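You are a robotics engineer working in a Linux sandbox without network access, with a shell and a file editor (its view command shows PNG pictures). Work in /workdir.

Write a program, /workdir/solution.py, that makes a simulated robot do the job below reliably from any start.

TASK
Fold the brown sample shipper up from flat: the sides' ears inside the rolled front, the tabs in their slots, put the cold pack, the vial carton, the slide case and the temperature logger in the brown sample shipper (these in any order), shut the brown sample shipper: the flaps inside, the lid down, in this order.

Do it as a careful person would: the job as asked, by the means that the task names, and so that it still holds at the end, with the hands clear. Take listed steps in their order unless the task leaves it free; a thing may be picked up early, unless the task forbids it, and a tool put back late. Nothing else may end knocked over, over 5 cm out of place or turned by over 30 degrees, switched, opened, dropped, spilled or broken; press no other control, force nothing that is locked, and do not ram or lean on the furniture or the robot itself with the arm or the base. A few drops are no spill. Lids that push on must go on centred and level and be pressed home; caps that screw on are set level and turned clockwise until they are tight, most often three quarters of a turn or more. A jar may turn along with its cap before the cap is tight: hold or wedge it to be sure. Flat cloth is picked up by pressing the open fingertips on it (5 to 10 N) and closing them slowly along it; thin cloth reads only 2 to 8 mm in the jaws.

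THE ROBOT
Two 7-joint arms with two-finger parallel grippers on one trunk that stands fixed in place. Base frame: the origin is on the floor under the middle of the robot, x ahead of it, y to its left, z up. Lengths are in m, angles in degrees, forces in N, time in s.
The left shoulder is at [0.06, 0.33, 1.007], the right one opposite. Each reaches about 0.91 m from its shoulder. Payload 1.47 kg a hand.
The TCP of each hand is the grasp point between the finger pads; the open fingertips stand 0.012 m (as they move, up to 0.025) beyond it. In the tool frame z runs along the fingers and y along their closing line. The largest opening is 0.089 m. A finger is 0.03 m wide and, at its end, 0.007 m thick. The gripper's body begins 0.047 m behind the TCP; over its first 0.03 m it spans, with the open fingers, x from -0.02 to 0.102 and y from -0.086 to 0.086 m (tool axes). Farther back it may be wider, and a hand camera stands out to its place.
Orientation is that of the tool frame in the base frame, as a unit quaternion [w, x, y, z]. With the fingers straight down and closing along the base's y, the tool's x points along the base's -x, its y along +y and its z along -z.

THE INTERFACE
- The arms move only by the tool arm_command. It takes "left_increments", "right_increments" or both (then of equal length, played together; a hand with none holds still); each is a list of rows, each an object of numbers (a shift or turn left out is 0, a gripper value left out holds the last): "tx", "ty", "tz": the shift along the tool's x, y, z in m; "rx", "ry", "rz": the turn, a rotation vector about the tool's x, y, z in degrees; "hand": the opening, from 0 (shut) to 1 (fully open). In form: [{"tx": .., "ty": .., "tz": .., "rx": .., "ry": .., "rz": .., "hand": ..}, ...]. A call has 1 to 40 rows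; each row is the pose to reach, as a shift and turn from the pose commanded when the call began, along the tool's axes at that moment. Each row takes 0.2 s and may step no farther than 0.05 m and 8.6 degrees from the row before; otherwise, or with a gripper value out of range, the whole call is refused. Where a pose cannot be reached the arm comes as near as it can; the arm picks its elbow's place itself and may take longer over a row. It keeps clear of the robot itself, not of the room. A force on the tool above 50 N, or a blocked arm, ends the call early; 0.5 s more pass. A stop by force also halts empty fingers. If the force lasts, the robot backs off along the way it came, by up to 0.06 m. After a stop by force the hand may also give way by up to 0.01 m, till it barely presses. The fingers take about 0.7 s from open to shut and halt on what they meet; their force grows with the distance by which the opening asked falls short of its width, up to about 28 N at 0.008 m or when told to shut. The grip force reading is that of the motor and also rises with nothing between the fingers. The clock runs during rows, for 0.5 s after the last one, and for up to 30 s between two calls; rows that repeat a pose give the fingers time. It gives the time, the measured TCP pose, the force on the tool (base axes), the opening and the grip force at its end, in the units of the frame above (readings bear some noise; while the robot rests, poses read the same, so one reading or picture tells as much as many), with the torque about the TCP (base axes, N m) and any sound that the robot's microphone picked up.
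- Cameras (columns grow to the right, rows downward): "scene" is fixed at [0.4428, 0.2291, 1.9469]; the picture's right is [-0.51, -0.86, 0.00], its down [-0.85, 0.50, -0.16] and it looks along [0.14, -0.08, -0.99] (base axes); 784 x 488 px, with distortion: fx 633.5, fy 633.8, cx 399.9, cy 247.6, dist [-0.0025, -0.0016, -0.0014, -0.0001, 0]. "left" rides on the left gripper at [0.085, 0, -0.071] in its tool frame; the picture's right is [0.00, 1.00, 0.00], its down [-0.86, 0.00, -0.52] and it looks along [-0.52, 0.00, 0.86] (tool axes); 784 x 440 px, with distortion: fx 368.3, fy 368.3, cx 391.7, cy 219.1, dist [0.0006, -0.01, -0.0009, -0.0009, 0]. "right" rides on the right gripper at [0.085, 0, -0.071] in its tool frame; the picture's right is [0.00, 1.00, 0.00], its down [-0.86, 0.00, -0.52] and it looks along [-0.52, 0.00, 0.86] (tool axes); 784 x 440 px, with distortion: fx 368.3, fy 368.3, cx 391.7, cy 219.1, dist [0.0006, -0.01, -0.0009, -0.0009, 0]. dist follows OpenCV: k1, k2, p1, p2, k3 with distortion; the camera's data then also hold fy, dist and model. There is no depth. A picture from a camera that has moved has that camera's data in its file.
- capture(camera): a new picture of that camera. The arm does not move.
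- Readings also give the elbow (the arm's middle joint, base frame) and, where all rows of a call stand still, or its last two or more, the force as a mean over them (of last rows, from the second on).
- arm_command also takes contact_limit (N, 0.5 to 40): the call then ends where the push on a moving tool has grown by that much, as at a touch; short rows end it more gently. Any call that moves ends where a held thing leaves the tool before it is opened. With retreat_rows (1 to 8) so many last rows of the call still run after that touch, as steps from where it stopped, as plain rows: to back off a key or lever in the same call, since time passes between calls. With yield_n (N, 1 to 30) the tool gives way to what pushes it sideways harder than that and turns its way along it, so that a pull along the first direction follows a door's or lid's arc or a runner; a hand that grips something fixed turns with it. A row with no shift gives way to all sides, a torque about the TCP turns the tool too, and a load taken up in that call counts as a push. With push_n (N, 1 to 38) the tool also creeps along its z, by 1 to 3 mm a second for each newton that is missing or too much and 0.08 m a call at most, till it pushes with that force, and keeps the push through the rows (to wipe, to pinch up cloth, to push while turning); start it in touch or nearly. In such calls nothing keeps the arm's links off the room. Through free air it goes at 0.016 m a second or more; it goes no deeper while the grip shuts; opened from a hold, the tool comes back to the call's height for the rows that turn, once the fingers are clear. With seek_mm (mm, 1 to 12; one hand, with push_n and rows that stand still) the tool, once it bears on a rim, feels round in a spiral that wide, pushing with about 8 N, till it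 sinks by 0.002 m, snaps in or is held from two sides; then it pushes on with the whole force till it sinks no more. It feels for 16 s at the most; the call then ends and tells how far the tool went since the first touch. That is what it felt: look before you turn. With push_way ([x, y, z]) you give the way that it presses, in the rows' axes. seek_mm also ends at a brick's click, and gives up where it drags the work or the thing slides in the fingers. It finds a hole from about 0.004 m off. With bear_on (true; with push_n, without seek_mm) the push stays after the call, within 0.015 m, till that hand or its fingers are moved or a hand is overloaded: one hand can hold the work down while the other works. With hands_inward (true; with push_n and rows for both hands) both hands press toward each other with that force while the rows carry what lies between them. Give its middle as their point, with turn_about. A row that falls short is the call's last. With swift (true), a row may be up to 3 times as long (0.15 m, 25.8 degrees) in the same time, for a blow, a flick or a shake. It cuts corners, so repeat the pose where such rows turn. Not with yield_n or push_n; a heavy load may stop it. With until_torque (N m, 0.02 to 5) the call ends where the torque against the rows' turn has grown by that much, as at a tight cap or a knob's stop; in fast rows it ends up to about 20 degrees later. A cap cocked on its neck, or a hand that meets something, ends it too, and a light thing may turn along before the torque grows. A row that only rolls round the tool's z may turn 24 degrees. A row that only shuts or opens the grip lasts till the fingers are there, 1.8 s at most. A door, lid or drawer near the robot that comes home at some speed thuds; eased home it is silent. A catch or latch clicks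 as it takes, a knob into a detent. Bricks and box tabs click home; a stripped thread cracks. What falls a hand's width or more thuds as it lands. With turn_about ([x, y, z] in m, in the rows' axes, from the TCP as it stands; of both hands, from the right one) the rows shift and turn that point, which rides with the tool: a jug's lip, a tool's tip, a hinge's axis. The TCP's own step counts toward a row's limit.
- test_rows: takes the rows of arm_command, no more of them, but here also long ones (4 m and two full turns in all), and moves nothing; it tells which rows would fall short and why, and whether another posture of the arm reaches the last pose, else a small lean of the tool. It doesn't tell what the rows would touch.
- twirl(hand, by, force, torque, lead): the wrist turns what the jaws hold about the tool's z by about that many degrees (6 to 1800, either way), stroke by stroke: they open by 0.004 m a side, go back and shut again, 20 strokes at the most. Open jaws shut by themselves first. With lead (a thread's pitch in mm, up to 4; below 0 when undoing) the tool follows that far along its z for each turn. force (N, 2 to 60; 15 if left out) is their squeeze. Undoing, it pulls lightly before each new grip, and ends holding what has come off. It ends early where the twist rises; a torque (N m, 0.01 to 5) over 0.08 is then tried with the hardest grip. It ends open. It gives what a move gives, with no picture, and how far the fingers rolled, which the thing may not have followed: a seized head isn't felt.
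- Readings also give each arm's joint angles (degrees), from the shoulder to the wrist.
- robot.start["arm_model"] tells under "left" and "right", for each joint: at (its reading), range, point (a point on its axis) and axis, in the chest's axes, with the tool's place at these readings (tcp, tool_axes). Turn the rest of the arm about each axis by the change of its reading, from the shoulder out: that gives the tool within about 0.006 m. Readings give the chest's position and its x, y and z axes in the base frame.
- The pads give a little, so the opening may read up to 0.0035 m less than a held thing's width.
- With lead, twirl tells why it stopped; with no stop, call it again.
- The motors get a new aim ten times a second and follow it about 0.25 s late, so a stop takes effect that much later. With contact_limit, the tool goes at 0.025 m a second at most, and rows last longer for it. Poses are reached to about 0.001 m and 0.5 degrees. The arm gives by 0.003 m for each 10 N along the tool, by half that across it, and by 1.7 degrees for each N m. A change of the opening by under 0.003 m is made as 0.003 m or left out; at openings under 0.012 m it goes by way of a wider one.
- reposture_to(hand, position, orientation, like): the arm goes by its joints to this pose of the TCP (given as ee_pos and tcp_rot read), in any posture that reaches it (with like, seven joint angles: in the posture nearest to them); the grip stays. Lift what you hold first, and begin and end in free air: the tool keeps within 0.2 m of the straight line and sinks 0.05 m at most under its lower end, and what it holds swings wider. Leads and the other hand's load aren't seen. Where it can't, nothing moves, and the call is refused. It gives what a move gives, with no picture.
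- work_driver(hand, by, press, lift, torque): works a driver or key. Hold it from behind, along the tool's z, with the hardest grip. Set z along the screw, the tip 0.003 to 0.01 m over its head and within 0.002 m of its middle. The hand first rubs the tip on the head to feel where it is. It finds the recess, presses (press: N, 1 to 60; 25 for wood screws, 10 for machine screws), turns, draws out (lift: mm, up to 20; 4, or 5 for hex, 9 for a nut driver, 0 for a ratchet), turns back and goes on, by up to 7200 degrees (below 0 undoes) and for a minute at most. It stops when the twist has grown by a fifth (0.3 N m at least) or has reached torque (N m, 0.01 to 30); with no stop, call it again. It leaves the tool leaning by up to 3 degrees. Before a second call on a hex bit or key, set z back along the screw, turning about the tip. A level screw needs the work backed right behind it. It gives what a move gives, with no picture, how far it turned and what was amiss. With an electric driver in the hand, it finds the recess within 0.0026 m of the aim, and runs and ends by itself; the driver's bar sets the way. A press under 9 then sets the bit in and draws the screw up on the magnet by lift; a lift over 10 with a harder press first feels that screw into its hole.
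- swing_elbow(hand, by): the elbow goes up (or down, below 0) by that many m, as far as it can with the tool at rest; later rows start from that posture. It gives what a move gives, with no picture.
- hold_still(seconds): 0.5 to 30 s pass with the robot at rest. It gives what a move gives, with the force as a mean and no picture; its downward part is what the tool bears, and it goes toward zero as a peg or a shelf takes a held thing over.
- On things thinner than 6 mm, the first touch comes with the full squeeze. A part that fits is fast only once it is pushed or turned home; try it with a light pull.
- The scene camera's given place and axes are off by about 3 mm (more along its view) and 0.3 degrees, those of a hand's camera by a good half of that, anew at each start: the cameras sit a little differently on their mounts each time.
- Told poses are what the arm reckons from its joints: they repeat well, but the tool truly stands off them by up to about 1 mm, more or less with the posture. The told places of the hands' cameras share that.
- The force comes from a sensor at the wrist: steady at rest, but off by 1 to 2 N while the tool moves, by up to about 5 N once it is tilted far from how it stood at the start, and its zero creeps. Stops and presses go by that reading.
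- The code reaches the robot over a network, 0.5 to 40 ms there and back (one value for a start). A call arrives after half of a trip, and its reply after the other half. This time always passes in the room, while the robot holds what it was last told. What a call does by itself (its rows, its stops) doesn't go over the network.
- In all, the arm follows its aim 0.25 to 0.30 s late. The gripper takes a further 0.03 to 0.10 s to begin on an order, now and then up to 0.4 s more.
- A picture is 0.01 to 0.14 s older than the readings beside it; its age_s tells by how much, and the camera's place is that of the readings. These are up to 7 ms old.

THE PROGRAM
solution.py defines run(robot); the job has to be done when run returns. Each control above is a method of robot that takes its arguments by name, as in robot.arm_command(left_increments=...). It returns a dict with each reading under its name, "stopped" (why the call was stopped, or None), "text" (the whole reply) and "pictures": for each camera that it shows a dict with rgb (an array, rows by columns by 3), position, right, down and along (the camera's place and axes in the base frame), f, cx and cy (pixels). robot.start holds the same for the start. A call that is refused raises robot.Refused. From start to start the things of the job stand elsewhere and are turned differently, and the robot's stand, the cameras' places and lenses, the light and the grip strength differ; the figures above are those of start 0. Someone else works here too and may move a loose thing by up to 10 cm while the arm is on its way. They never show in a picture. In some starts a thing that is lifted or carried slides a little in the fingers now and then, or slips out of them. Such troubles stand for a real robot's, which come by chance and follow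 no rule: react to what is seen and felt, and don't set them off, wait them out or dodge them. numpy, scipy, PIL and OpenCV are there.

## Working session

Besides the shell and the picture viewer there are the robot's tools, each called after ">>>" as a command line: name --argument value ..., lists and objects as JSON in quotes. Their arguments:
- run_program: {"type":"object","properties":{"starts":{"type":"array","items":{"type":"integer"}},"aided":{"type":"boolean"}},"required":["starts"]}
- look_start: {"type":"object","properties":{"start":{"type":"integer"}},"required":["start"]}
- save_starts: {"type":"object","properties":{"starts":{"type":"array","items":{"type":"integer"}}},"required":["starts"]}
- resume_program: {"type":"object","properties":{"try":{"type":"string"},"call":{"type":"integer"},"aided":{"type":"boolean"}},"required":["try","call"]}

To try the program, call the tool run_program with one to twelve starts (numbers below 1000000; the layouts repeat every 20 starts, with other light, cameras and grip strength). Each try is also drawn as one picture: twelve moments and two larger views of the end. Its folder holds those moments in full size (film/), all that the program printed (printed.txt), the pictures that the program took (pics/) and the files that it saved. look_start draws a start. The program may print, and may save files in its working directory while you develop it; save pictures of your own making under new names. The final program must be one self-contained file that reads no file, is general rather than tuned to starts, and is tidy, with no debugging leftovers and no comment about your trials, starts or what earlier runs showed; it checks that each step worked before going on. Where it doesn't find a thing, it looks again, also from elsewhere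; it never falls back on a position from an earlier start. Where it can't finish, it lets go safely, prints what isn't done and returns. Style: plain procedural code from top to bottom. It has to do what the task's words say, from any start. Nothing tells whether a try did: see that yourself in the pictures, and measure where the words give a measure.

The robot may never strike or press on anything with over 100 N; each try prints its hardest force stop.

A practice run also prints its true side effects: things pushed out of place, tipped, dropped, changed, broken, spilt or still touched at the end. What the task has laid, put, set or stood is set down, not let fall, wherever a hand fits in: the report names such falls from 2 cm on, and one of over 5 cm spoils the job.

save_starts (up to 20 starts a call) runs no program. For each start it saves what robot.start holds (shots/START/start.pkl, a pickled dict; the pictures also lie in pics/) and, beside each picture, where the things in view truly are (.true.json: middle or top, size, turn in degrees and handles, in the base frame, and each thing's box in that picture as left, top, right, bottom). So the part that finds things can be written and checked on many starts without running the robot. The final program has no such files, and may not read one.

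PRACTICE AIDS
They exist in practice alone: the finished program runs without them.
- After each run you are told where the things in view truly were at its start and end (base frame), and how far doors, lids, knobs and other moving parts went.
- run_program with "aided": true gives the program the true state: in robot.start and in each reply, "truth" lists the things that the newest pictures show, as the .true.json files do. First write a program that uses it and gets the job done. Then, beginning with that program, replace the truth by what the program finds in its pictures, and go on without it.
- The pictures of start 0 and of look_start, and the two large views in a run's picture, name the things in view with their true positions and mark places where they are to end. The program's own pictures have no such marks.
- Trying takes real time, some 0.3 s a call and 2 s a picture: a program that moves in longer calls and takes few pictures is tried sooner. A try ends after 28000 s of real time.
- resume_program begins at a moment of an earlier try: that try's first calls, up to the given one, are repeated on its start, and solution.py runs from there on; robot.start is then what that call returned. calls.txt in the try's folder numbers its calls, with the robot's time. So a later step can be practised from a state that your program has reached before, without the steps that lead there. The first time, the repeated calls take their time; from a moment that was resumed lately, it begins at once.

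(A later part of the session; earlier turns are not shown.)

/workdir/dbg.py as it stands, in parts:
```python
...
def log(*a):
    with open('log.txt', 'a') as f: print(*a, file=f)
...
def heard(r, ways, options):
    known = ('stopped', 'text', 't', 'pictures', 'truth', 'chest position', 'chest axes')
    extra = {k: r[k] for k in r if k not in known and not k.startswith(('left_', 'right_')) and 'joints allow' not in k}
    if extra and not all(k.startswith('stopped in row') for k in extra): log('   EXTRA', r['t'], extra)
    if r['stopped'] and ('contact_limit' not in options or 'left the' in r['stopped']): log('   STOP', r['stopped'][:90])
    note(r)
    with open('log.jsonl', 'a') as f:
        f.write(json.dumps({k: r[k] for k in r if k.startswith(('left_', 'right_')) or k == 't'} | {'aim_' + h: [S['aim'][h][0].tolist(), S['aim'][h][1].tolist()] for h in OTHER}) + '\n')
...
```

```bash
cd /workdir; sed -i "s/known = ('stopped', 'text',/known = ('stops so far', 'stopped', 'text',/" dbg.py; for s in 24 37 33 27 20 22; do echo "######## $s"; grep -v "stops so far': '[^']*'}" runs/048_start$s/log.txt | grep -B3 -A2 "TROUBLE\|STOP\|out of reach" | cut -c1-480 | head -60; done
```

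```text
######## 24
242.7 lift 19.8 L(-4 15 29) R(-2 -16 4) FW=22 WT=9 IW=80
243.7 lift 28.6 L(-4 15 29) R(-3 -15 7) FW=33 IW=73
   EXTRA 248.6 {'stops so far': '1, the hardest at 50 N', 'stopped in row 1 (right hand)': 'the force on the tool passed its limit at 50 N (the readings are from after the stop); the commanded pose is now the measured one'}
   STOP stopped in row 1 (right hand): the force on the tool passed its limit at 50 N (the reading
TROUBLE stopped in row 1 (right hand): the force on the tool passed its limit at 50 N (the readings are from after the stop); the commanded pose is now the measured one [('left_ee_pos', [0.6023, 0.1065, 0.8813]), ('left_joint angles', [-5.5, 19.6, 24.2, 116.1, 32.5, 31.0, -82.0]), ('right_ee_pos', [0.6691, -0.105, 0.8758]), ('right_joint angles', [27.2, 41.3, -10.2, 73.5, 7.2, 66.3, 88.4])]
248.6 end L(-1 1 4) R(-0 0 -0) LS=70 RS=74 LFe=93 RFe=93 LBe=92? RBe=89 FW=14 WT=5 IW=64 BW=0 LID=0? LW=0? RW=0? FL=0?
   look [610.8  77.6  17.7] err [-1.2  1.6 -0.3] n 109 [159, 203, 23] stray [136, 0, 292] call 161
--
385.0 roll 90 15 80 40.0 0.1 L(0 -0 10) R(-0 -0 1) IW=86
386.0 roll 90 30 82 37.199999999999996 1.6 L(0 -0 10) R(-1 -1 2) WT=10 IW=101
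   EXTRA 387.5 {'stops so far': '1, the hardest at 50 N', 'stopped in row 2 (right hand)': 'the held thing left the tool; the commanded pose is now the measured one'}
   STOP stopped in row 2 (right hand): the held thing left the tool; the commanded pose is now the
388.5 roll 90 42 86 34.4 3.4 L(-0 -0 12) R(-1 -2 0) FW=88 IW=116
389.5 roll 90 52 92 26.4 3.3 L(0 -0 11) R(-1 -2 3) FW=91 WT=12 IW=128
391.1 roll 90 60 98 24.400000000000002 9.8 L(0 -0 10) R(-0 0 3) IW=138
393.3 g 18.4 24.4 L(-0 -0 10) R(-2 -1 8) LFe=91 RFe=91 WT=26 IW=135
   EXTRA 395.6 {'stops so far': '1, the hardest at 50 N', 'stopped in row 2 (left hand)': 'the held thing left the tool; the commanded pose is now the measured one'}
   STOP stopped in row 2 (left hand): the held thing left the tool; the commanded pose is now the 
lean 20 8 0
   EXTRA 414.5 {'heard': 'click, click', 'stops so far': '1, the hardest at 50 N', 'stopped in row 1 (right hand)': 'the held thing left the tool; the commanded pose is now the measured one'}
   STOP stopped in row 1 (right hand): the held thing left the tool; the commanded pose is now the
416.1 pressed [-62.3 -82.6  45.7] L(-1 4 24) R(1 -2 2) LS=89 RS=89 WT=82 IW=99 | (1 3) 1.5 1
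417.7 shut [-62.4 -82.5  45.6] 9.6 L(-1 4 23) R(1 -1 2)  | (1 3) 0.5 
--
425.6 home [-62.3 -81.9  44.1] L(1 0 38) R(0 -1 0) WT=94 IW=86 | (1 2) 1.5 
432.1 up L(-0 -0 0) R(-0 0 -0) FW=89 WT=92 | (-12 2) -0.5 
   EXTRA 433.9 {'stops so far': '2, the hardest at 53 N', 'stopped in row 7 (left hand)': 'the force on the tool passed its limit at 53 N (the readings are from after the stop) (hand on the other arm); the commanded pose is now the measured one'}
   STOP stopped in row 7 (left hand): the force on the tool passed its limit at 53 N (the readings
TROUBLE stopped in row 7 (left hand): the force on the tool passed its limit at 53 N (the readings are from after the stop) (hand on the other arm); the commanded pose is now the measured one [('left_ee_pos', [0.4778, 0.0477, 1.031]), ('left_joint angles', [-7.9, -21.1, 43.4, 135.7, -1.6, 27.3, -122.2]), ('right_ee_pos', [0.5457, -0.0505, 1.0368]), ('right_joint angles', [48.9, 15.5, -23.0, 87.7, 7.6, 76.1, -21.9])]
433.9 end L(-1 -2 1) R(5 1 4) LS=89 RS=90 LFe=90 RFe=90 LBe=90 RBe=89 FW=89 WT=92 IW=88 BW=0 LID=0? LW=0? RW=0? FL=0? | (-12 2) -0.5 
   look [599.6  76.   17.6] err [-1.4  2.   0.6] n 276 [317, 362, 145] stray [116, 0, 188] call 263
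--
vial carton right 20 [32. 46.  3.]
   item vial carton [ -71.6 -233. ] err (array([ 1.5,  4.4, -0.3]), 0.861, 0) 0.88 17 call 296
506.3 grip 36.0 L(-0 -0 0) R(0 0 0) 
TROUBLE the right hand cannot reach [('left_ee_pos', [0.3301, 0.3301, 1.1302]), ('left_joint angles', [0.3, -38.2, -0.2, 123.2, -0.1, 95.1, -165.0]), ('right_ee_pos', [0.6408, 0.0484, 0.9355]), ('right_joint angles', [175.4, -73.5, -92.4, 54.3, -58.6, 86.6, -56.7])]
509.1 end L(-0 -0 0) R(-0 0 -1) LS=89 RS=90 LFe=90? RFe=90? LBe=90 RBe=89 FW=89 WT=92 IW=88 BW=0 LID=0? LW=0? RW=0? FL=0?
   look [600.1  75.9  17.7] err [-0.9  1.9  0.7] n 164 [267, 339, 119] stray [0, 0, 0] call 305
--
cold pack right 0 [-27.  35.   3.]
   item cold pack [-162.3 -258.2] err (array([-0.1,  4.6,  3.5]), 0.858, 0) 0.59 11 call 310
527.1 grip 44.8 L(-0 -0 0) R(-0 0 0) 
TROUBLE the right hand cannot reach [('left_ee_pos', [0.3299, 0.3302, 1.1302]), ('left_joint angles', [0.4, -38.2, -0.2, 123.2, -0.1, 95.1, -165.0]), ('right_ee_pos', [0.5836, 0.0409, 0.9316]), ('right_joint angles', [175.0, -66.8, -94.1, 68.5, -67.0, 94.3, -43.6])]
530.0 end L(-0 -0 0) R(0 -0 -0) LS=89 RS=90 LFe=90? RFe=90? LBe=90 RBe=89 FW=89 WT=92 IW=88 BW=0 LID=0 LW=0? RW=0? FL=0?
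   look [599.5  75.8  17.5] err [-1.5  1.8  0.5] n 178 [278, 315, 116] stray [0, 0, 0] call 319
search cold pack [587.  33. 108.] 0.98
search vial carton [639.5  45.  114. ] 0.88
cold pack right 0 [-27.  35.   3.]
TROUBLE the right hand cannot reach [('left_ee_pos', [0.33, 0.3301, 1.1302]), ('left_joint angles', [0.4, -38.2, -0.2, 123.2, -0.1, 95.1, -165.0]), ('right_ee_pos', [0.5851, 0.0376, 0.9432]), ('right_joint angles', [175.2, -66.0, -93.7, 67.2, -66.4, 95.3, -44.3])]
537.6 end L(-0 0 -0) R(0 0 -0) LS=89 RS=90 LFe=90? RFe=90 LBe=90 RBe=89 FW=89 WT=92 IW=88 BW=0 LID=0? LW=0? RW=0? FL=0?
######## 37
282.5 roll 88 12 78 40.5 0.1 L(-0 0 10) R(0 -2 1) FW=90 WT=4 IW=80
283.6 roll 90 15 80 40.5 0.4 L(-0 0 10) R(-0 -1 1) FW=88 IW=91
284.5 roll 90 30 82 37.5 0.8 L(-0 0 10) R(0 -1 2) WT=6 IW=106
   STOP stopped in row 2 (right hand): the held thing left the tool; the commanded pose is now the
286.9 roll 90 42 86 34.5 0.4 L(1 1 10) R(0 -1 3) FW=85 IW=118
288.4 roll 90 52 92 27.099999999999998 1.2 L(0 1 10) R(0 -1 3) FW=88 WT=8 IW=131
--
291.5 g 18.9 20.9 L(1 1 10) R(1 1 8) LFe=91 WT=24
lean 10 0 0
   EXTRA 310.6 {'heard': 'click, click', 'stopped in row 2 (right hand)': 'the held thing left the tool; the commanded pose is now the measured one'}
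   STOP stopped in row 2 (right hand): the held thing left the tool; the commanded pose is now the
312.5 pressed [-63.4 -83.9  47.2] L(0 3 24) R(-1 -2 -0) LS=89 RS=89 WT=81 IW=99
313.4 shut [-63.3 -83.8  47.2] 9.700000000000001 L(0 3 24) R(0 -2 0) 
--
search slide case [ 555.5 -169.5   90. ] 0.97
slide case right 0 [ 32. -28.   3.]
   item slide case [ 182.5 -180. ] err (array([1.5, 0.7, 0.4]), 0.858, 0) 0.81 5 call 248
TROUBLE the fingers met something on the way to the slide case [('left_ee_pos', [0.3301, 0.3297, 1.1288]), ('left_joint angles', [-92.7, 66.3, 144.5, 119.2, -36.7, 116.9, -112.6]), ('right_ee_pos', [0.5606, -0.1666, 0.8851]), ('right_joint angles', [66.8, 25.4, -54.5, 110.1, 24.5, 57.1, -90.4])]
394.8 end L(-0 0 0) R(0 -0 0) LS=90? RS=90 LFe=90? RFe=90? LBe=91? RBe=90 FW=89 WT=92 IW=87 BW=0? LID=0? LW=0? RW=0? FL=0?
   look [481.   77.2 -27.4] err [-1.   0.2 -0.4] n 263 [330, 300, 90] stray [1284, 0, 0] call 255
--
search slide case [ 555.5 -169.5   90. ] 0.94
slide case right 0 [ 32. -28.   3.]
   item slide case [ 181.5 -177.8] err (array([1.4, 2.9, 0.4]), 0.858, 0) 0.78 7 call 257
TROUBLE the fingers met something on the way to the slide case [('left_ee_pos', [0.3302, 0.3297, 1.1287]), ('left_joint angles', [-92.7, 66.3, 144.5, 119.2, -36.7, 116.9, -112.6]), ('right_ee_pos', [0.5606, -0.1642, 0.8863]), ('right_joint angles', [68.7, 26.8, -57.0, 109.5, 26.5, 58.3, -91.3])]
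410.1 end L(0 0 -0) R(0 -0 -0) LS=90? RS=90 LFe=90? RFe=90? LBe=91? RBe=90 FW=89 WT=92 IW=87 BW=0? LID=0? LW=0? RW=0? FL=0?
   look [481.1  77.4 -27.4] err [-0.9  0.4 -0.4] n 256 [330, 299, 87] stray [1240, 0, 0] call 264
--
vial carton right 0 [32. 46.  3.]
   item vial carton [ 122.  -171.6] err (array([ 1.5,  1.9, -0.4]), 0.861, 0) 0.83 18 call 280
447.6 grip 36.1 L(0 0 0) R(-0 -0 0) 
   EXTRA 450.5 {'right hand out of reach, approached as far as the arm can': 'row 11 (row 11: joint 1 at its end (1 is at the shoulder); short by 0.027 m and 0.0 degrees)'}
TROUBLE the right hand cannot reach [('left_ee_pos', [0.3304, 0.3297, 1.1287]), ('left_joint angles', [-92.6, 66.3, 144.5, 119.1, -36.8, 117.0, -112.5]), ('right_ee_pos', [0.5174, 0.0793, 0.9319]), ('right_joint angles', [175.6, -65.9, -91.6, 77.4, -65.9, 93.8, 10.5])]
450.5 end L(0 -0 0) R(-0 -0 0) LS=90 RS=90 LFe=90? RFe=90? LBe=91 RBe=90 FW=89 WT=92 IW=87 BW=0 LID=0 LW=0? RW=0? FL=0?
   EXTRA 452.3 {'right hand out of reach, approached as far as the arm can': 'row 1 (row 1: joint 1 at its end (1 is at the shoulder); short by 0.007 m and 0.0 degrees)'}
   look [481.4  77.3 -27.3] err [-0.6  0.3 -0.3] n 194 [278, 288, 144] stray [0, 0, 0] call 289
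search vial carton [521.  81.  66.] 0.78
vial carton right 0 [32. 46.  3.]
   EXTRA 456.2 {'right hand out of reach, approached as far as the arm can': 'row 1 (row 1: joint 1 at its end (1 is at the shoulder); short by 0.022 m and 3.0 degrees)'}
TROUBLE the right hand cannot reach [('left_ee_pos', [0.3302, 0.3297, 1.1288]), ('left_joint angles', [-92.6, 66.3, 144.5, 119.1, -36.8, 117.0, -112.5]), ('right_ee_pos', [0.5198, 0.0773, 0.9431]), ('right_joint angles', [175.2, -63.2, -93.3, 76.9, -62.9, 92.6, 9.2])]
456.2 end L(0 0 0) R(0 -0 -0) LS=90 RS=90 LFe=90 RFe=90 LBe=91 RBe=90 FW=89 WT=92 IW=87 BW=0 LID=0? LW=0? RW=0? FL=0?
   EXTRA 457.0 {'right hand out of reach, approached as far as the arm can': 'row 1 (row 1: joint 1 at its end (1 is at the shoulder); short by 0.007 m and 0.0 degrees)'}
   look [481.4  77.3 -27.3] err [-0.6  0.3 -0.3] n 209 [275, 289, 144] stray [0, 0, 0] call 294
search vial carton [521.   82.5  60. ] 0.81
vial carton right 0 [32. 46.  3.]
   EXTRA 460.6 {'right hand out of reach, approached as far as the arm can': 'row 1 (row 1: joint 1 at its end (1 is at the shoulder); short by 0.031 m and 4.0 degrees)'}
TROUBLE the right hand cannot reach [('left_ee_pos', [0.3302, 0.3297, 1.1288]), ('left_joint angles', [-92.6, 66.3, 144.5, 119.1, -36.8, 117.0, -112.5]), ('right_ee_pos', [0.5194, 0.0759, 0.9591]), ('right_joint angles', [175.5, -61.7, -92.9, 75.9, -62.1, 93.7, 10.3])]
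460.6 end L(0 0 -0) R(-0 -0 -0) LS=90 RS=90 LFe=90 RFe=90 LBe=91 RBe=90 FW=89 WT=92 IW=87 BW=0 LID=0? LW=0? RW=0? FL=0?
   EXTRA 461.5 {'right hand out of reach, approached as far as the arm can': 'row 1 (row 1: joint 1 at its end (1 is at the shoulder); short by 0.007 m and 0.0 degrees)'}
######## 33
289.5 roll 88 12 78 39.9 0.0 L(0 -1 9) R(1 -1 2) FW=90 WT=3 IW=79
290.7 roll 90 15 80 39.9 0.1 L(-0 -0 8) R(0 -1 2) FW=88 IW=90
292.3 roll 90 30 82 38.4 2.8 L(0 -0 8) R(-0 -2 1) WT=5 IW=107
   STOP stopped in row 2 (right hand): the held thing left the tool; the commanded pose is now the
294.8 roll 90 42 86 32.7 1.2 L(-0 -0 10) R(1 -1 4) FW=90 WT=7 IW=115
   STOP stopped in row 2 (right hand): the held thing left the tool; the commanded pose is now the
297.3 roll 90 52 92 27.400000000000002 2.1 L(-1 -0 9) R(0 -2 4) IW=129
298.3 roll 90 60 98 23.2 4.0 L(-0 -0 9) R(-0 -3 10) WT=10 IW=137
--
cold pack right 0 [-27.  35.   3.]
   item cold pack [  48.2 -282.2] err (array([ 0.2, -4.8, -2.4]), 0.858, 0) 0.67 11 call 222
352.3 grip 45.6 L(-0 -0 -1) R(1 0 1) 
   EXTRA 354.9 {'right hand out of reach, approached as far as the arm can': 'row 10 (row 10: the arm would meet the other arm; short by 0.005 m and 0.0 degrees)'}
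TROUBLE the right hand cannot reach [('left_ee_pos', [0.3308, 0.3301, 1.1286]), ('left_joint angles', [53.5, -48.0, -29.1, 121.9, -21.5, 101.7, -136.4]), ('right_ee_pos', [0.3494, 0.2069, 0.9316]), ('right_joint angles', [38.8, 32.3, 30.7, 83.2, -17.2, 69.1, 0.8])]
354.9 end L(-0 -0 -1) R(1 -0 0) LS=90 RS=90 LFe=90? RFe=90? LBe=91 RBe=92 FW=89 WT=92 IW=87 BW=0 LID=0 LW=0 RW=0?
   EXTRA 357.9 {'right hand out of reach, approached as far as the arm can': 'row 3 (row 3: the arm would meet the other arm; short by 0.007 m and 0.0 degrees)'}
   look [377.1 203.7 -19.1] err [ 1.1 -0.3 -0.1] n 141 [148, 249, 124] stray [0, 0, 0] call 231
search cold pack [351.5 208.5  60. ] 0.78
--
search slide case [ 477.5 -100.5  108. ] 0.8
search temperature logger [ 539. -135.   90.] 0.89
cold pack right 0 [-27.  35.   3.]
   EXTRA 375.7 {'right hand out of reach, approached as far as the arm can': 'row 14 (row 14: the arm would meet the other arm; short by 0.005 m and 1.0 degrees)'}
TROUBLE the right hand cannot reach [('left_ee_pos', [0.3308, 0.33, 1.1286]), ('left_joint angles', [53.5, -48.0, -29.1, 121.9, -21.5, 101.6, -136.4]), ('right_ee_pos', [0.3536, 0.206, 0.9891]), ('right_joint angles', [50.0, 29.2, 15.7, 74.7, -7.5, 77.5, 2.1])]
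375.7 end L(-1 0 -1) R(1 -0 1) LS=90 RS=90 LFe=90? RFe=90? LBe=91 RBe=92 FW=89 WT=92 IW=87 BW=0 LID=0 LW=0 RW=0?
   look [377.4 203.7 -19.1] err [ 1.4 -0.3 -0.1] n 204 [205, 316, 0] stray [0, 0, 0] call 240
--
search slide case [ 477.5 -105.   108. ] 0.95
search temperature logger [ 537.5 -139.5   90. ] 0.95
cold pack right 0 [-27.  35.   3.]
   EXTRA 394.7 {'right hand out of reach, approached as far as the arm can': 'row 14 (row 14: the arm would meet the other arm; short by 0.004 m and 1.0 degrees)'}
TROUBLE the right hand cannot reach [('left_ee_pos', [0.3308, 0.3301, 1.1285]), ('left_joint angles', [53.5, -48.0, -29.1, 121.9, -21.5, 101.6, -136.5]), ('right_ee_pos', [0.3535, 0.2078, 0.9894]), ('right_joint angles', [49.7, 29.0, 16.6, 75.3, -8.6, 76.7, 3.3])]
394.7 end L(-0 0 -1) R(0 0 1) LS=90 RS=90 LFe=90? RFe=90? LBe=91 RBe=92 FW=89 WT=92 IW=87 BW=0 LID=0 LW=0 RW=0?
######## 27
297.4 roll 90 52 92 28.299999999999997 1.6 L(-0 1 9) R(-2 -2 3) IW=130
298.3 roll 90 60 98 24.0 3.2 L(-1 0 9) R(-3 -2 8) FW=91 WT=10 IW=138
300.9 g 18.0 21.2 L(-0 1 9) R(-3 -2 10) WT=26 IW=135
   STOP stopped in row 2 (left hand): the held thing left the tool; the commanded pose is now the 
lean 10 0 0
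320.3 pressed [-63.7 -83.8  47. ] L(1 4 24) R(-1 -3 -0) LS=88 RS=88 RFe=90 WT=70 IW=108
--
329.4 home [-63.8 -83.3  43.6] L(1 3 38) R(-1 -0 -1) LS=90 RS=90 WT=95 IW=86 | (-1 1) 0.1 1
335.6 up L(0 1 -0) R(-1 -0 -0) FW=89 WT=92 | (-7 1) -1.9 
   EXTRA 337.4 {'stops so far': '1, the hardest at 72 N', 'stopped in row 7 (left hand)': 'the force on the tool passed its limit at 72 N (the readings are from after the stop) (hand on the other arm); the commanded pose is now the measured one'}
   STOP stopped in row 7 (left hand): the force on the tool passed its limit at 72 N (the readings
TROUBLE stopped in row 7 (left hand): the force on the tool passed its limit at 72 N (the readings are from after the stop) (hand on the other arm); the commanded pose is now the measured one [('left_ee_pos', [0.3676, 0.054, 1.0379]), ('left_joint angles', [37.7, -28.7, 11.0, 140.0, -18.4, 48.7, -103.8]), ('right_ee_pos', [0.4459, -0.0017, 1.0372]), ('right_joint angles', [57.3, 3.9, -17.8, 101.5, 1.8, 72.7, -13.0])]
337.4 end L(0 0 -0) R(-1 -1 -0) LS=90 RS=90 LFe=90 RFe=90 LBe=90 RBe=89 FW=89 WT=92 IW=87 BW=0 LID=0? LW=0? RW=0? FL=0? | (-7 1) -1.9 
   look [449.7 116.4  22.3] err [0.7 1.4 0.3] n 265 [309, 342, 92] stray [40, 0, 36] call 216
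--
vial carton right 0 [32. 46.  3.]
   item vial carton [ -95.2 -256.8] err (array([1.6, 1. , 0.2]), 0.861, 0) 0.84 9 call 249
411.4 grip 26.9 L(0 0 -0) R(-0 0 0) 
TROUBLE the vial carton is not in the fingers [('left_ee_pos', [0.3299, 0.3302, 1.1298]), ('left_joint angles', [36.5, -42.7, -21.2, 122.6, -14.2, 97.9, -146.1]), ('right_ee_pos', [0.458, -0.1577, 0.8811]), ('right_joint angles', [34.5, 0.0, -11.0, 132.1, -0.3, 48.2, -74.3])]
411.4 end L(0 0 -0) R(-0 0 0) LS=90 RS=90? LFe=90 RFe=90 LBe=90? RBe=89? FW=89 WT=92 IW=87 BW=0? LID=0 LW=0? RW=0? FL=0?
   look [449.2 117.4  22.3] err [0.2 2.4 0.3] n 281 [309, 344, 88] stray [0, 0, 0] call 257
######## 20
284.4 sq 44 72.0 L(0 -0 3) R(0 0 -0) LS=83 RS=83
285.7 sq 41 67.2 L(-0 -0 3) R(0 0 -0) LS=86 RS=86
286.4 sq 38 60.5 L(0 0 4) R(0 0 -0) LS=90 RS=90
   STOP stopped in row 1 (left hand): the held thing left the tool; the commanded pose is now the 
294.3 sq L(1 -0 11) R(0 0 -0) LS=92 RS=92
301.1 roll 35 6 70 40.0 0.0 L(1 -0 9) R(0 -1 2) 
--
309.9 roll 90 52 92 25.5 2.0 L(0 -0 9) R(0 -1 4) WT=8 IW=131
311.1 roll 90 60 98 24.9 4.1 L(1 0 8) R(-1 -0 10) WT=12
313.1 g 19.900000000000002 22.7 L(0 -0 9) R(0 1 10) LFe=91 WT=17 IW=139
   STOP stopped in row 2 (left hand): the held thing left the tool; the commanded pose is now the 
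lean 10 0 20
336.8 pressed [-61.7 -93.   42.7] L(-0 11 33) R(-1 -1 -0) LS=89 RS=89 RFe=90 WT=54 IW=121 | (4 -6) 3.9 2
--
349.7 pressed [ -61.8 -100.5   36. ] L(-2 14 44) R(-1 -5 0)  | (-6 -11) 9.9 7
350.7 shut [ -61.6 -100.6   36. ] 13.2 L(-1 13 43) R(-2 -7 0)  | (-5 -11) 9.9 7
352.0 light [ -61.8 -101.8   36. ] 15.100000000000001 0 L(-1 11 43) R(-1 -3 1) WT=65 IW=115 | (-7 -11) 10.9 7
   STOP stopped in row 2 (right hand): the held thing left the tool; the commanded pose is now the
359.2 up L(0 -0 -0) R(-0 1 1) LS=79 RS=78 LFe=87 RFe=86 FW=52 WT=33 IW=76 | (-8 16) -0.1 
TROUBLE the tabs did not click home [('left_ee_pos', [0.4679, 0.185, 0.9508]), ('left_joint angles', [-91.9, 62.1, 115.3, 159.0, -111.3, 55.7, -80.9]), ('right_ee_pos', [0.5543, 0.175, 0.9901]), ('right_joint angles', [61.3, 39.8, -18.7, 63.9, -3.1, 64.0, 49.4])]
359.2 end L(0 -0 -0) R(-0 1 1) LS=79 RS=78 LFe=87 RFe=86 LBe=92 RBe=90 FW=52 WT=33 IW=76 BW=-1? LID=0? LW=0? RW=0? | (-8 16) -0.1 
   look [577.  292.   -0.3] err [ 0.   1.  -0.3] n 73 [148, 159, 0] stray [0, 0, 0] call 238
--
402.2 roll 90 30 82 38.1 0.7 L(1 0 10) R(-1 -2 2) FW=87
403.1 roll 90 42 86 31.9 0.9 L(0 -0 10) R(-0 -1 3) FW=89 WT=38 IW=87
404.3 roll 90 52 92 26.9 0.9 L(0 0 10) R(-0 -1 4) WT=43 IW=99
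   STOP stopped in row 3 (right hand): the held thing left the tool; the commanded pose is now the
407.0 roll 90 60 98 22.1 2.1 L(0 -0 12) R(-1 -2 3) WT=47 IW=109
409.1 g 9.5 20.8 L(1 0 11) R(-0 -4 4) RBe=92 FW=91 WT=55 IW=123
   STOP stopped in row 2 (left hand): the held thing left the tool; the commanded pose is now the 
   EXTRA 419.8 {'left hand out of reach, approached as far as the arm can': 'row 35 (row 35: joint 7 at its end (1 is at the shoulder); short by 0.0 m and 6.0 degrees)'}
TROUBLE the left hand cannot reach [('left_ee_pos', [0.5485, 0.4628, 1.0046]), ('left_joint angles', [-169.3, -6.5, 152.6, 103.8, 3.3, 70.6, -175.5]), ('right_ee_pos', [0.5814, 0.2069, 0.8888]), ('right_joint angles', [69.3, 58.5, -38.3, 56.2, 17.6, 57.9, 43.7])]
419.8 end L(1 1 -0) R(-1 0 2) LS=92 RS=92 LFe=90 RFe=86? LBe=93 RBe=91? FW=91 WT=59 IW=120 BW=0 LID=0 LW=1? RW=0? | (1 3) 0.3 
look failed [577.  292.   -0.3] 5 [14940, 17404, 0]
--
462.1 roll 90 30 82 37.5 1.0 L(1 0 8) R(-1 -2 2) LFe=90 FW=88
463.1 roll 90 42 86 32.5 1.4 L(1 0 8) R(-1 -2 3) FW=90 WT=39 IW=87
464.2 roll 90 52 92 26.9 1.3 L(1 0 7) R(-1 -2 3) WT=43 IW=99
   STOP stopped in row 3 (right hand): the held thing left the tool; the commanded pose is now the
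466.5 roll 90 60 98 21.6 1.0 L(1 -0 7) R(-0 -1 0) RBe=93 WT=47 IW=111
468.1 g 9.5 22.3 L(1 1 6) R(1 -2 1) LBe=95 WT=54 IW=124
--
852.7 lower 153 L(-4 -0 0) R(3 -0 0) LID=61 | (-7 -4) 1.9 
854.2 off L(0 0 -0) R(-1 1 -0) LW=87 RW=87 | (-6 -5) 0.9 
862.1 lid 158 0 L(-0 -0 -0) R(-1 1 -0) LID=66 | (-7 -10) -0.1 
   EXTRA 862.8 {'left hand out of reach, approached as far as the arm can': 'row 1 (row 1: joint 1 at its end (1 is at the shoulder); short by 0.004 m and 2.0 degrees)'}
TROUBLE the left hand cannot reach [('left_ee_pos', [0.4758, -0.1941, 0.9511]), ('left_joint angles', [175.2, -62.5, -94.2, 91.0, -72.1, 64.0, -1.2]), ('right_ee_pos', [0.3284, -0.3304, 1.1295]), ('right_joint angles', [18.8, -39.9, -11.4, 123.4, -7.1, 95.7, -155.4])]
862.8 end L(0 0 1) R(-1 1 -0) LS=89 RS=89? LFe=90 RFe=90? LBe=92 RBe=91? FW=89 WT=91 IW=88 BW=6? LID=66 LW=87 RW=87 FL=101 | (-7 -10) -0.1 
   look [ 520.5 -168.5   -0.1] err [ 0.5  2.5 -0.1] n 24 [63, 0, 66] stray [0, 0, 0] call 547
877.3 side 20.400000000000002 L(0 0 -1) R(-1 -1 32) BW=91 LID=86 | (17 33) 0.1 
TROUBLE the side is not in the fingers [('left_ee_pos', [0.3289, 0.3295, 1.1301]), ('left_joint angles', [113.1, -81.4, -30.3, 115.3, -44.9, 135.1, -92.1]), ('right_ee_pos', [0.604, -0.1674, 0.924]), ('right_joint angles', [1.6, 17.3, 5.9, 107.1, 35.2, 54.4, 76.3])]
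877.3 end L(0 0 -1) R(-1 -1 32) LS=89 RS=90 LFe=90 RFe=90? LBe=93 RBe=91? FW=89 WT=91 IW=88 BW=91 LID=86 LW=87 RW=88 FL=101 | (17 33) 0.1 
   look [ 520.5 -168.5   -0.1] err [-17.5 -32.5  -0.1] n 0 [0, 0, 0] stray [0, 0, 0] call 555
901.9 side 6.7 L(0 0 -0) R(-7 -4 32) RS=92 LBe=89 BW=88 LID=95 FL=94 | (24 45) 1.1 
TROUBLE the side is not in the fingers [('left_ee_pos', [0.3288, 0.3294, 1.1305]), ('left_joint angles', [113.0, -81.4, -30.3, 115.3, -44.9, 135.0, -92.1]), ('right_ee_pos', [0.6004, -0.1682, 0.9208]), ('right_joint angles', [2.6, 17.5, 4.7, 107.0, 34.8, 55.5, 77.2])]
901.9 end L(0 0 -0) R(-7 -4 32) LS=90 RS=92 LFe=90 RFe=90? LBe=89 RBe=91? FW=89 WT=91 IW=88 BW=88 LID=95 LW=88 RW=88 FL=94 | (24 45) 1.1 
######## 22
294.6 roll 90 30 82 40.0 0.6 L(0 1 8) R(0 -1 2) IW=106
295.6 roll 90 42 86 34.1 0.4 L(0 0 9) R(-0 -0 2) FW=87 WT=8 IW=120
296.6 roll 90 52 92 28.299999999999997 0.4 L(0 0 9) R(0 1 3) IW=131
   STOP stopped in row 2 (right hand): the held thing left the tool; the commanded pose is now the
299.1 roll 90 60 98 23.099999999999998 1.9 L(-0 0 11) R(0 1 3) RFe=90 FW=91 WT=11 IW=140
   STOP stopped in row 1 (right hand): the held thing left the tool; the commanded pose is now the
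302.1 g 18.9 27.1 L(0 0 11) R(1 2 9) WT=25 IW=136
   STOP stopped in row 2 (left hand): the held thing left the tool; the commanded pose is now the 
lean 10 0 0
   EXTRA 322.3 {'heard': 'click, click'}
```

```bash
cd /workdir; cat > jt.py <<'EOF'
import json, sys, numpy as np
np.set_printoptions(precision=0, suppress=True, linewidth=200)
run, hand, t0, t1 = sys.argv[1], sys.argv[2], float(sys.argv[3]), float(sys.argv[4])
thr = float(sys.argv[5]) if len(sys.argv) > 5 else 15
last = None
for l in open('runs/%s/log.jsonl' % run):
    r = json.loads(l)
    if t0 <= r['t'] <= t1:
        j = np.array(r[hand + '_joint angles'])
        if last is None or np.abs(j - last).max() > thr:
            print('%6.1f' % r['t'], np.array(r[hand + '_ee_pos']) * 1000, j, 'elb', np.array(r[hand + '_elbow']) * 1000, 'F', np.array(r[hand + '_ft_force']), 'aim', np.array(r['aim_' + hand][0]))
            last = j
EOF
python3 jt.py 048_start37 right 0 460 25; echo; python3 jt.py 048_start24 right 240 249 -1
```

```text
   8.5 [ 351. -149. 1089.] [  47.  -26.  -12.  122.   -5.   85. -128.] elb [  11. -400. 1292.] F [ 0. -0. -0.] aim [ 352. -149. 1090.]
  22.8 [ 539.  -82. 1004.] [  47.   14.  -22.   95.    5.   73. -132.] elb [ 154. -259. 1280.] F [ 0. -0. -0.] aim [ 540.  -82. 1005.]
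  24.5 [633.  42. 944.] [  40.   28.  -12.   92.   36.   41. -150.] elb [ 208. -222. 1242.] F [-0. -0.  0.] aim [633.  43. 944.]
  55.0 [ 532. -101. 1005.] [  44.   10.  -19.  100.    3.   71. -132.] elb [ 143. -275. 1288.] F [-0. -0. -0.] aim [ 531. -100. 1005.]
  59.9 [ 330. -330. 1130.] [  39.  -43.  -22.  122.  -15.   98. -145.] elb [ -56. -450. 1254.] F [-0. -0.  0.] aim [ 330. -330. 1130.]
  64.3 [489.  20. 889.] [ 42.   9.  -2. 130.  77.  16. -95.] elb [ 134. -266. 1288.] F [-0. -1.  0.] aim [488.  20. 889.]
 139.9 [ 328. -329. 1131.] [  36.  -43.  -20.  122.  -14.   98. -146.] elb [ -61. -440. 1256.] F [-0. -0.  0.] aim [ 330. -330. 1130.]
 156.9 [ 431. -125. 1035.] [-17. -14.  41. 117.  10.  74. 138.] elb [  37. -287. 1301.] F [ 0. -0.  0.] aim [ 432. -126. 1035.]
 165.1 [535. -84. 886.] [-10.  22.  41. 108. -17.  56. 156.] elb [ 211. -320. 1263.] F [ 0. -0.  0.] aim [536. -84. 886.]
 175.0 [ 412.  -82. 1004.] [-14. -13.  46. 120.  10.  69. 144.] elb [  41. -286. 1301.] F [ 0. -0. -0.] aim [ 412.  -82. 1005.]
 177.0 [335.  17. 886.] [-10.   2.  62. 130.  -2.  49. 170.] elb [ 103. -291. 1299.] F [ 0. -0.  0.] aim [335.  16. 886.]
 187.7 [ 395. -116.  945.] [-10. -16.  40. 134.  12.  59. 140.] elb [  24. -290. 1300.] F [-0. -1. -0.] aim [ 395. -116.  945.]
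 251.5 [ 330. -330. 1130.] [  37.  -43.  -21.  123.  -14.   98. -146.] elb [ -59. -443. 1255.] F [-0. -0.  0.] aim [ 330. -330. 1130.]
 275.6 [407. -87. 911.] [ 11. -18.  21. 152.  51.  27.  17.] elb [  15. -320. 1301.] F [ 0. -1.  0.] aim [407. -87. 911.]
 284.5 [448.  -4. 908.] [ 10.   0.  29. 134.  20.  26.  49.] elb [ 104. -297. 1300.] F [-0. -1.  2.] aim [449.  -5. 907.]
 289.4 [450.  -0. 896.] [ 15.  13.  26. 114.  -7.  54.  72.] elb [ 163. -278. 1281.] F [-0. -0.  7.] aim [450.  -2. 891.]
 330.8 [ 330. -330. 1131.] [  28.  -41.  -17.  123.  -11.   97. -151.] elb [ -68. -415. 1262.] F [ 0. -0.  0.] aim [ 330. -330. 1130.]
 342.0 [ 662. -128.  941.] [  29.   35.  -15.   73.    9.   73. -164.] elb [ 251. -240. 1217.] F [ 0. -0.  1.] aim [ 662. -127.  940.]
 351.2 [437.  56. 910.] [ 71.  18. -28. 106.  10.  59. -24.] elb [ 128. -210. 1271.] F [ 0. -0.  0.] aim [437.  57. 910.]
 359.4 [ 329. -330. 1130.] [  70.  -56.  -34.  120.  -29.  108. -125.] elb [  13. -544. 1209.] F [-0. -0. -0.] aim [ 330. -330. 1130.]
 368.9 [ 470. -215.  939.] [ 67. -10. -50. 129.  -9.  58. -67.] elb [  90. -360. 1302.] F [ 0. -0.  0.] aim [ 470. -215.  939.]
 375.6 [473. 121. 908.] [ 70.  34. -30.  84.  18.  66. -26.] elb [ 153. -150. 1225.] F [ 0. -0. -0.] aim [473. 121. 909.]
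 383.5 [ 329. -330. 1129.] [  68.  -55.  -33.  121.  -28.  107. -127.] elb [   6. -541. 1210.] F [-0.  0. -0.] aim [ 330. -330. 1130.]
 392.0 [ 559. -166.  940.] [ 69.  20. -58. 106.  19.  64. -87.] elb [ 147. -225. 1272.] F [ 0. -0.  0.] aim [ 559. -166.  940.]
 399.2 [ 330. -330. 1130.] [  70.  -56.  -34.  121.  -29.  108. -125.] elb [  14. -547. 1205.] F [-0.  0.  0.] aim [ 330. -330. 1130.]
 407.5 [ 559. -167.  940.] [ 72.  22. -61. 106.  21.  64. -88.] elb [ 145. -219. 1270.] F [-0. -0.  0.] aim [ 559. -167.  940.]
 414.6 [ 328. -329. 1129.] [  72.  -58.  -34.  121.  -30.  109. -123.] elb [  19. -552. 1201.] F [-0. -0.  0.] aim [ 330. -330. 1130.]
 422.5 [ 559. -167.  940.] [ 74.  23. -64. 106.  23.  65. -90.] elb [ 143. -212. 1267.] F [ 0. -0.  0.] aim [ 559. -167.  940.]
 428.9 [497.  38. 910.] [ 88.  37. -60.  96.  34.  68. -44.] elb [ 114. -136. 1226.] F [-0. -1. -0.] aim [497.  38. 910.]
 437.9 [ 330. -331. 1130.] [  89.  -67.  -35.  119.  -37.  118. -112.] elb [  85. -584. 1160.] F [-0. -0.  0.] aim [ 330. -330. 1130.]
 444.3 [ 509. -132.  939.] [130. -27. -97. 114. -30.  66. -45.] elb [ 191. -403. 1264.] F [-0. -0.  0.] aim [ 509. -132.  940.]
 450.5 [517.  79. 932.] [176. -66. -92.  77. -66.  94.  10.] elb [ 331. -298. 1125.] F [-0.  0.  0.] aim [531. 104. 910.]

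 240.7 [660. -75. 878.] [ 30.  42. -10.  72.   6.  67.  93.] elb [ 267. -220. 1191.] F [  4. -16.   1.] aim [656. -61. 881.]
 241.7 [660. -74. 886.] [ 30.  42. -10.  72.   6.  68.  93.] elb [ 266. -221. 1192.] F [  4. -15.   1.] aim [655. -60. 888.]
 242.7 [659. -71. 895.] [ 30.  41. -10.  71.   6.  69.  93.] elb [ 265. -221. 1193.] F [  3. -15.   4.] aim [655. -58. 895.]
 243.7 [657. -67. 904.] [ 31.  41. -10.  70.   6.  70.  93.] elb [ 263. -220. 1195.] F [  2. -15.   7.] aim [653. -54. 902.]
 247.5 [ 670. -106.  900.] [ 27.  40. -10.  72.   7.  69.  88.] elb [ 268. -235. 1198.] F [0. 0. 0.] aim [ 670. -106.  900.]
 248.6 [ 669. -105.  876.] [ 27.  41. -10.  74.   7.  66.  88.] elb [ 271. -232. 1193.] F [-0.  0. -0.] aim [ 670. -105.  877.]
```

```bash
cd /workdir; for s in 22 28 ; do echo "######## $s"; sed -n '/===== 10/,$p' runs/048_start$s/log.txt | grep -v "push\|lift\|stops so far" | cut -c1-200; done
```

```text
######## 22
===== 10 crease the near wing 456.3 call 285
464.6 hold L(-0 0 -0) R(-1 -1 29) 
   look [424.6 -99.   -0.3] err [-1.4  1.  -0.3] n 179 [251, 147, 94] stray [0, 0, 0] call 293
484.8 free L(-0 0 -0) R(3 -0 28) LW=14
487.5 45 [0.0212, 0.3921, 1.2961] L(-8 -3 -1) R(4 1 28) LW=45
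490.1 max [-2.1 28.8] L(-6 -1 1) R(4 1 28) LW=96
491.5 rest L(-0 1 0) R(4 0 28) LW=47
   look [422.  -98.8  -1. ] err [-1.   1.2 -0. ] n 222 [316, 133, 151] stray [0, 0, 0] call 321
===== 11 crease the far wing 498.3 call 321
506.9 hold L(-0 0 0) R(-1 -2 29) 
   look [422.1 -98.5  -1. ] err [-0.9  0.5 -0. ] n 183 [230, 97, 80] stray [0, 0, 0] call 329
528.3 free L(0 0 0) R(-7 -3 30) RW=16
531.0 45 [0.187, 0.4969, 1.2179] L(7 -2 -1) R(-7 -2 30) RW=51
533.6 max [-1.9 30. ] L(6 -1 -1) R(-7 -2 30) RW=98
534.9 rest L(0 0 0) R(-7 -2 30) RW=48
   look [423.1 -97.9  -0.8] err [-0.9  1.1  0.2] n 204 [268, 91, 150] stray [0, 0, 0] call 357
===== 12 crease the flap 542.0 call 357
550.2 hold L(-0 0 0) R(-0 -0 28) 
   look [423.1 -97.6  -0.9] err [-1.9  0.4  0.1] n 109 [166, 62, 11] stray [0, 0, 0] call 365
573.1 free L(-0 0 -0) R(-1 -5 30) FL=12
575.9 45 [0.0598, 0.371, 1.3021] L(-1 8 3) R(-1 -5 30) FL=46
578.4 max [-27.9   6.7] L(-1 1 4) R(-1 -5 30) FL=172
585.5 rest L(-0 0 0) R(-1 -5 30) FL=101
   look [423.4 -97.1  -0.9] err [-1.6  0.9  0.1] n 150 [222, 47, 151] stray [0, 0, 0] call 392
===== 13 make room for the hands 595.0 call 392
   look [423.3 -97.2  -0.9] err [-1.7  0.8  0.1] n 150 [222, 47, 151] stray [0, 0, 0] call 395
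===== 14 tuck the flaps in and shut the lid 595.0 call 395
604.8 side 2.9 L(-0 1 0) R(-0 -0 0) 
615.4 regrip L(0 0 0) R(1 -0 0) BW=6? LID=6
623.6 lid L(1 2 1) R(-0 -1 -1) LID=43
632.8 free L(2 1 1) R(-1 0 -0) 
634.2 fold 46 L(1 2 1) R(-0 0 -0) 
635.3 fold 57 L(-1 2 2) R(2 -1 0) LW=52 RW=55 | (-1 -3) 0.9 
636.5 fold 68 L(-2 2 2) R(3 -0 0) LW=59 RW=71 | (2 -3) 0.9 
637.8 fold 79 L(-2 2 2) R(4 -1 0) LW=66 RW=88 | (5 -3) 1.9 
639.0 fold 90 L(-7 4 2) R(9 -2 0) LW=80 RW=94 | (2 -4) -0.1 1
639.7 squeeze 6.5 L(-7 4 3) R(9 -3 -2) LW=94 RW=97 | (-1 -4) -0.1 1
640.6 lower 137 L(-7 5 2) R(9 -3 0) LID=45 LW=98 RW=94 | (-1 -3) 0.9 
641.4 lower 140 L(-7 5 2) R(7 -4 -0) LID=48 RW=92
642.3 lower 144 L(-6 5 2) R(8 -3 0) LID=53 LW=100 | (-3 -1) 1.9 
643.3 lower 148 L(-6 4 1) R(7 -4 0) LID=57 | (-4 -1) 1.9 
644.3 lower 153 L(-6 4 1) R(8 -2 0) LID=62 | (-4 -1) 2.9 
645.9 off L(1 2 1) R(-0 0 -0) LW=87 RW=87 | (-2 0) 2.9 
653.0 lid 158 0 L(1 1 2) R(0 0 -0) BW=91 LID=67 | (-0 -3) 2.9 
653.9 lid 163 0 L(0 1 1) R(0 -0 -0) LID=72 | (-0 -3) 2.9 
654.9 lid 168 0 L(-0 1 2) R(0 -0 0) LID=77 | (-0 -3) 2.9 
655.9 lid 172 0 L(-0 1 2) R(0 -0 -0) LID=81 | (-0 -3) 2.9 
656.9 lid 176 0 L(-0 1 1) R(0 -0 -0) LID=85 | (-0 -3) 2.9 
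657.8 lid 180 0 L(2 5 10) R(0 -0 -0)  | (-0 -3) 2.9 
658.6 lid 180 3 L(2 5 13) R(0 -0 -0)  | (-0 -3) 2.9 
659.4 lid 180 6 L(4 6 16) R(0 -0 0) LBe=92 | (-0 -3) 2.9 
   look [ 421.9 -100.5    2.4] err [-1.1  0.5  0.4] n 198 [224, 83, 178] stray [0, 0, 0] call 439
   look [ 421.9 -100.5    2.4] err [-1.1  0.5  0.4] n 199 [224, 81, 176] stray [0, 0, 0] call 443
680.2 end L(0 0 0) R(0 -0 0) LS=89 RS=89 LFe=90 RFe=90? LBe=94? RBe=90? FW=89 WT=92 IW=87 BW=91? LID=86 LW=87 RW=87 FL=101
######## 28
===== 10 crease the near wing 471.1 call 285
479.6 hold L(0 0 -0) R(-4 0 28) 
   look [401.  -99.1  -0.2] err [-0.   1.9 -0.2] n 180 [311, 114, 113] stray [0, 0, 0] call 293
499.0 free L(-0 0 -1) R(-0 1 27) LW=9
501.8 45 [0.045, 0.45, 1.279] L(-11 -1 0) R(2 3 25) LW=39
504.4 max [-2.6 29.5] L(-5 -2 2) R(2 2 25) LW=95
505.7 rest L(0 1 -1) R(3 2 26) LW=46
   look [400.7 -98.5  -0.8] err [1.7 1.5 0.2] n 218 [316, 125, 142] stray [0, 0, 0] call 320
===== 11 crease the far wing 512.6 call 320
521.3 hold L(0 0 -1) R(-4 -0 28) 
   look [399.6 -98.1  -1.2] err [ 0.6  1.9 -0.2] n 161 [257, 87, 80] stray [0, 0, 0] call 328
539.5 free L(0 0 1) R(-8 -1 29) RW=9
542.3 45 [0.1719, 0.5089, 1.2171] L(9 -2 1) R(-9 -1 30) RW=46
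544.9 max [-2.4 31.2] L(5 0 2) R(-8 -1 29) RW=98
546.4 rest L(0 1 1) R(-8 -1 29) RW=48
   look [401.9 -97.4  -0.6] err [1.9 1.6 0.4] n 189 [268, 80, 143] stray [0, 0, 0] call 355
===== 12 crease the flap 553.5 call 355
562.8 hold L(-0 0 -1) R(-4 1 30) 
   look [400.6 -97.   -1. ] err [0.6 1.  0. ] n 120 [195, 55, 11] stray [0, 0, 0] call 364
585.4 free L(0 -0 -1) R(-5 -3 30) FL=10
588.1 45 [0.0259, 0.321, 1.3031] L(-2 9 3) R(-5 -3 30) FL=45
590.7 max [-27.9   5.9] L(-1 1 4) R(-4 -3 30) FL=172
597.8 rest L(-0 1 -0) R(-4 -2 30) FL=101
   look [402.2 -97.1  -0.6] err [1.2 0.9 0.4] n 149 [223, 39, 142] stray [0, 0, 0] call 391
===== 13 make room for the hands 607.4 call 391
   look [402.2 -97.1  -0.6] err [1.2 0.9 0.4] n 148 [223, 37, 143] stray [0, 0, 0] call 394
===== 14 tuck the flaps in and shut the lid 607.4 call 394
617.1 side 3.2 L(0 1 -0) R(-1 2 0) 
627.7 regrip L(1 0 1) R(-0 1 0) BW=-2? LID=6 | (-0 -3) 0.6 
635.2 lid L(0 1 1) R(-0 0 0) LID=42 | (-0 -3) 0.6 
644.6 free L(-1 1 1) R(-0 0 0)  | (-0 -3) 0.6 
646.0 fold 46 L(0 0 2) R(0 0 0)  | (1 -4) 0.6 
647.2 fold 57 L(-2 0 2) R(2 -0 0) LW=53 RW=59 | (1 -4) 0.6 
648.4 fold 68 L(-3 1 2) R(3 -1 0) LW=60 RW=73 | (2 -4) 1.6 
649.5 fold 79 L(-4 1 2) R(4 -0 0) LW=67 RW=89 | (6 -4) 1.6 
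650.7 fold 90 L(-7 3 2) R(8 -2 0) LW=88 RW=92 | (1 -5) -0.4 
651.5 squeeze 6.5 L(-8 2 3) R(8 -2 -0) LW=101 | (-1 -5) -0.4 
652.4 lower 137 L(-5 2 2) R(5 -1 0) LID=45 | (-4 -4) 0.6 
654.3 lower 140 L(-4 1 3) R(3 0 -2) LID=48 LW=104 RW=89 | (-7 -4) 0.6 
655.2 lower 144 L(-5 1 1) R(4 -1 0) LID=52 LW=102 RW=91 | (-5 -5) -0.4 
656.2 lower 148 L(-3 0 0) R(3 0 2) LID=56 | (-5 -5) -0.4 
657.2 lower 153 L(-3 1 -0) R(3 -0 1) LID=61 | (-4 -5) -0.4 
658.8 off L(-0 1 0) R(-0 0 0) LW=87 RW=87 | (-8 -7) -2.4 
665.9 lid 158 0 L(-0 1 1) R(0 0 0) LID=66 | (-7 -9) -1.4 
666.9 lid 163 0 L(0 0 1) R(0 0 0) LID=71 | (-7 -10) -1.4 
667.8 lid 168 0 L(0 1 0) R(-0 0 0) LID=76 | (-8 -10) -2.4 
668.8 lid 172 0 L(0 1 1) R(-0 0 0) LID=80 | (-7 -11) -1.4 
669.8 lid 176 0 L(-0 0 1) R(-0 0 0) LID=85 | (-7 -11) -1.4 
670.8 lid 180 0 L(-1 1 1) R(-0 0 0) LID=89 | (-7 -11) -1.4 
671.5 lid 180 3 L(-0 1 2) R(0 0 -0)  | (-7 -11) -1.4 
672.3 lid 180 6 L(-0 1 3) R(0 1 0) LID=91 | (-7 -11) -1.4 
   look [ 396.4 -107.3   -2.6] err [ 1.4  0.7 -0.6] n 130 [226, 69, 165] stray [0, 0, 0] call 438
   look [ 396.3 -107.5   -2.6] err [ 1.3  0.5 -0.6] n 136 [226, 62, 165] stray [0, 0, 0] call 442
693.3 end L(-0 0 -0) R(0 1 -0) LS=89 RS=89 LFe=90 RFe=90? LBe=92? RBe=92? FW=89 WT=92 IW=87 BW=-2? LID=91 LW=88 RW=88 FL=101
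```

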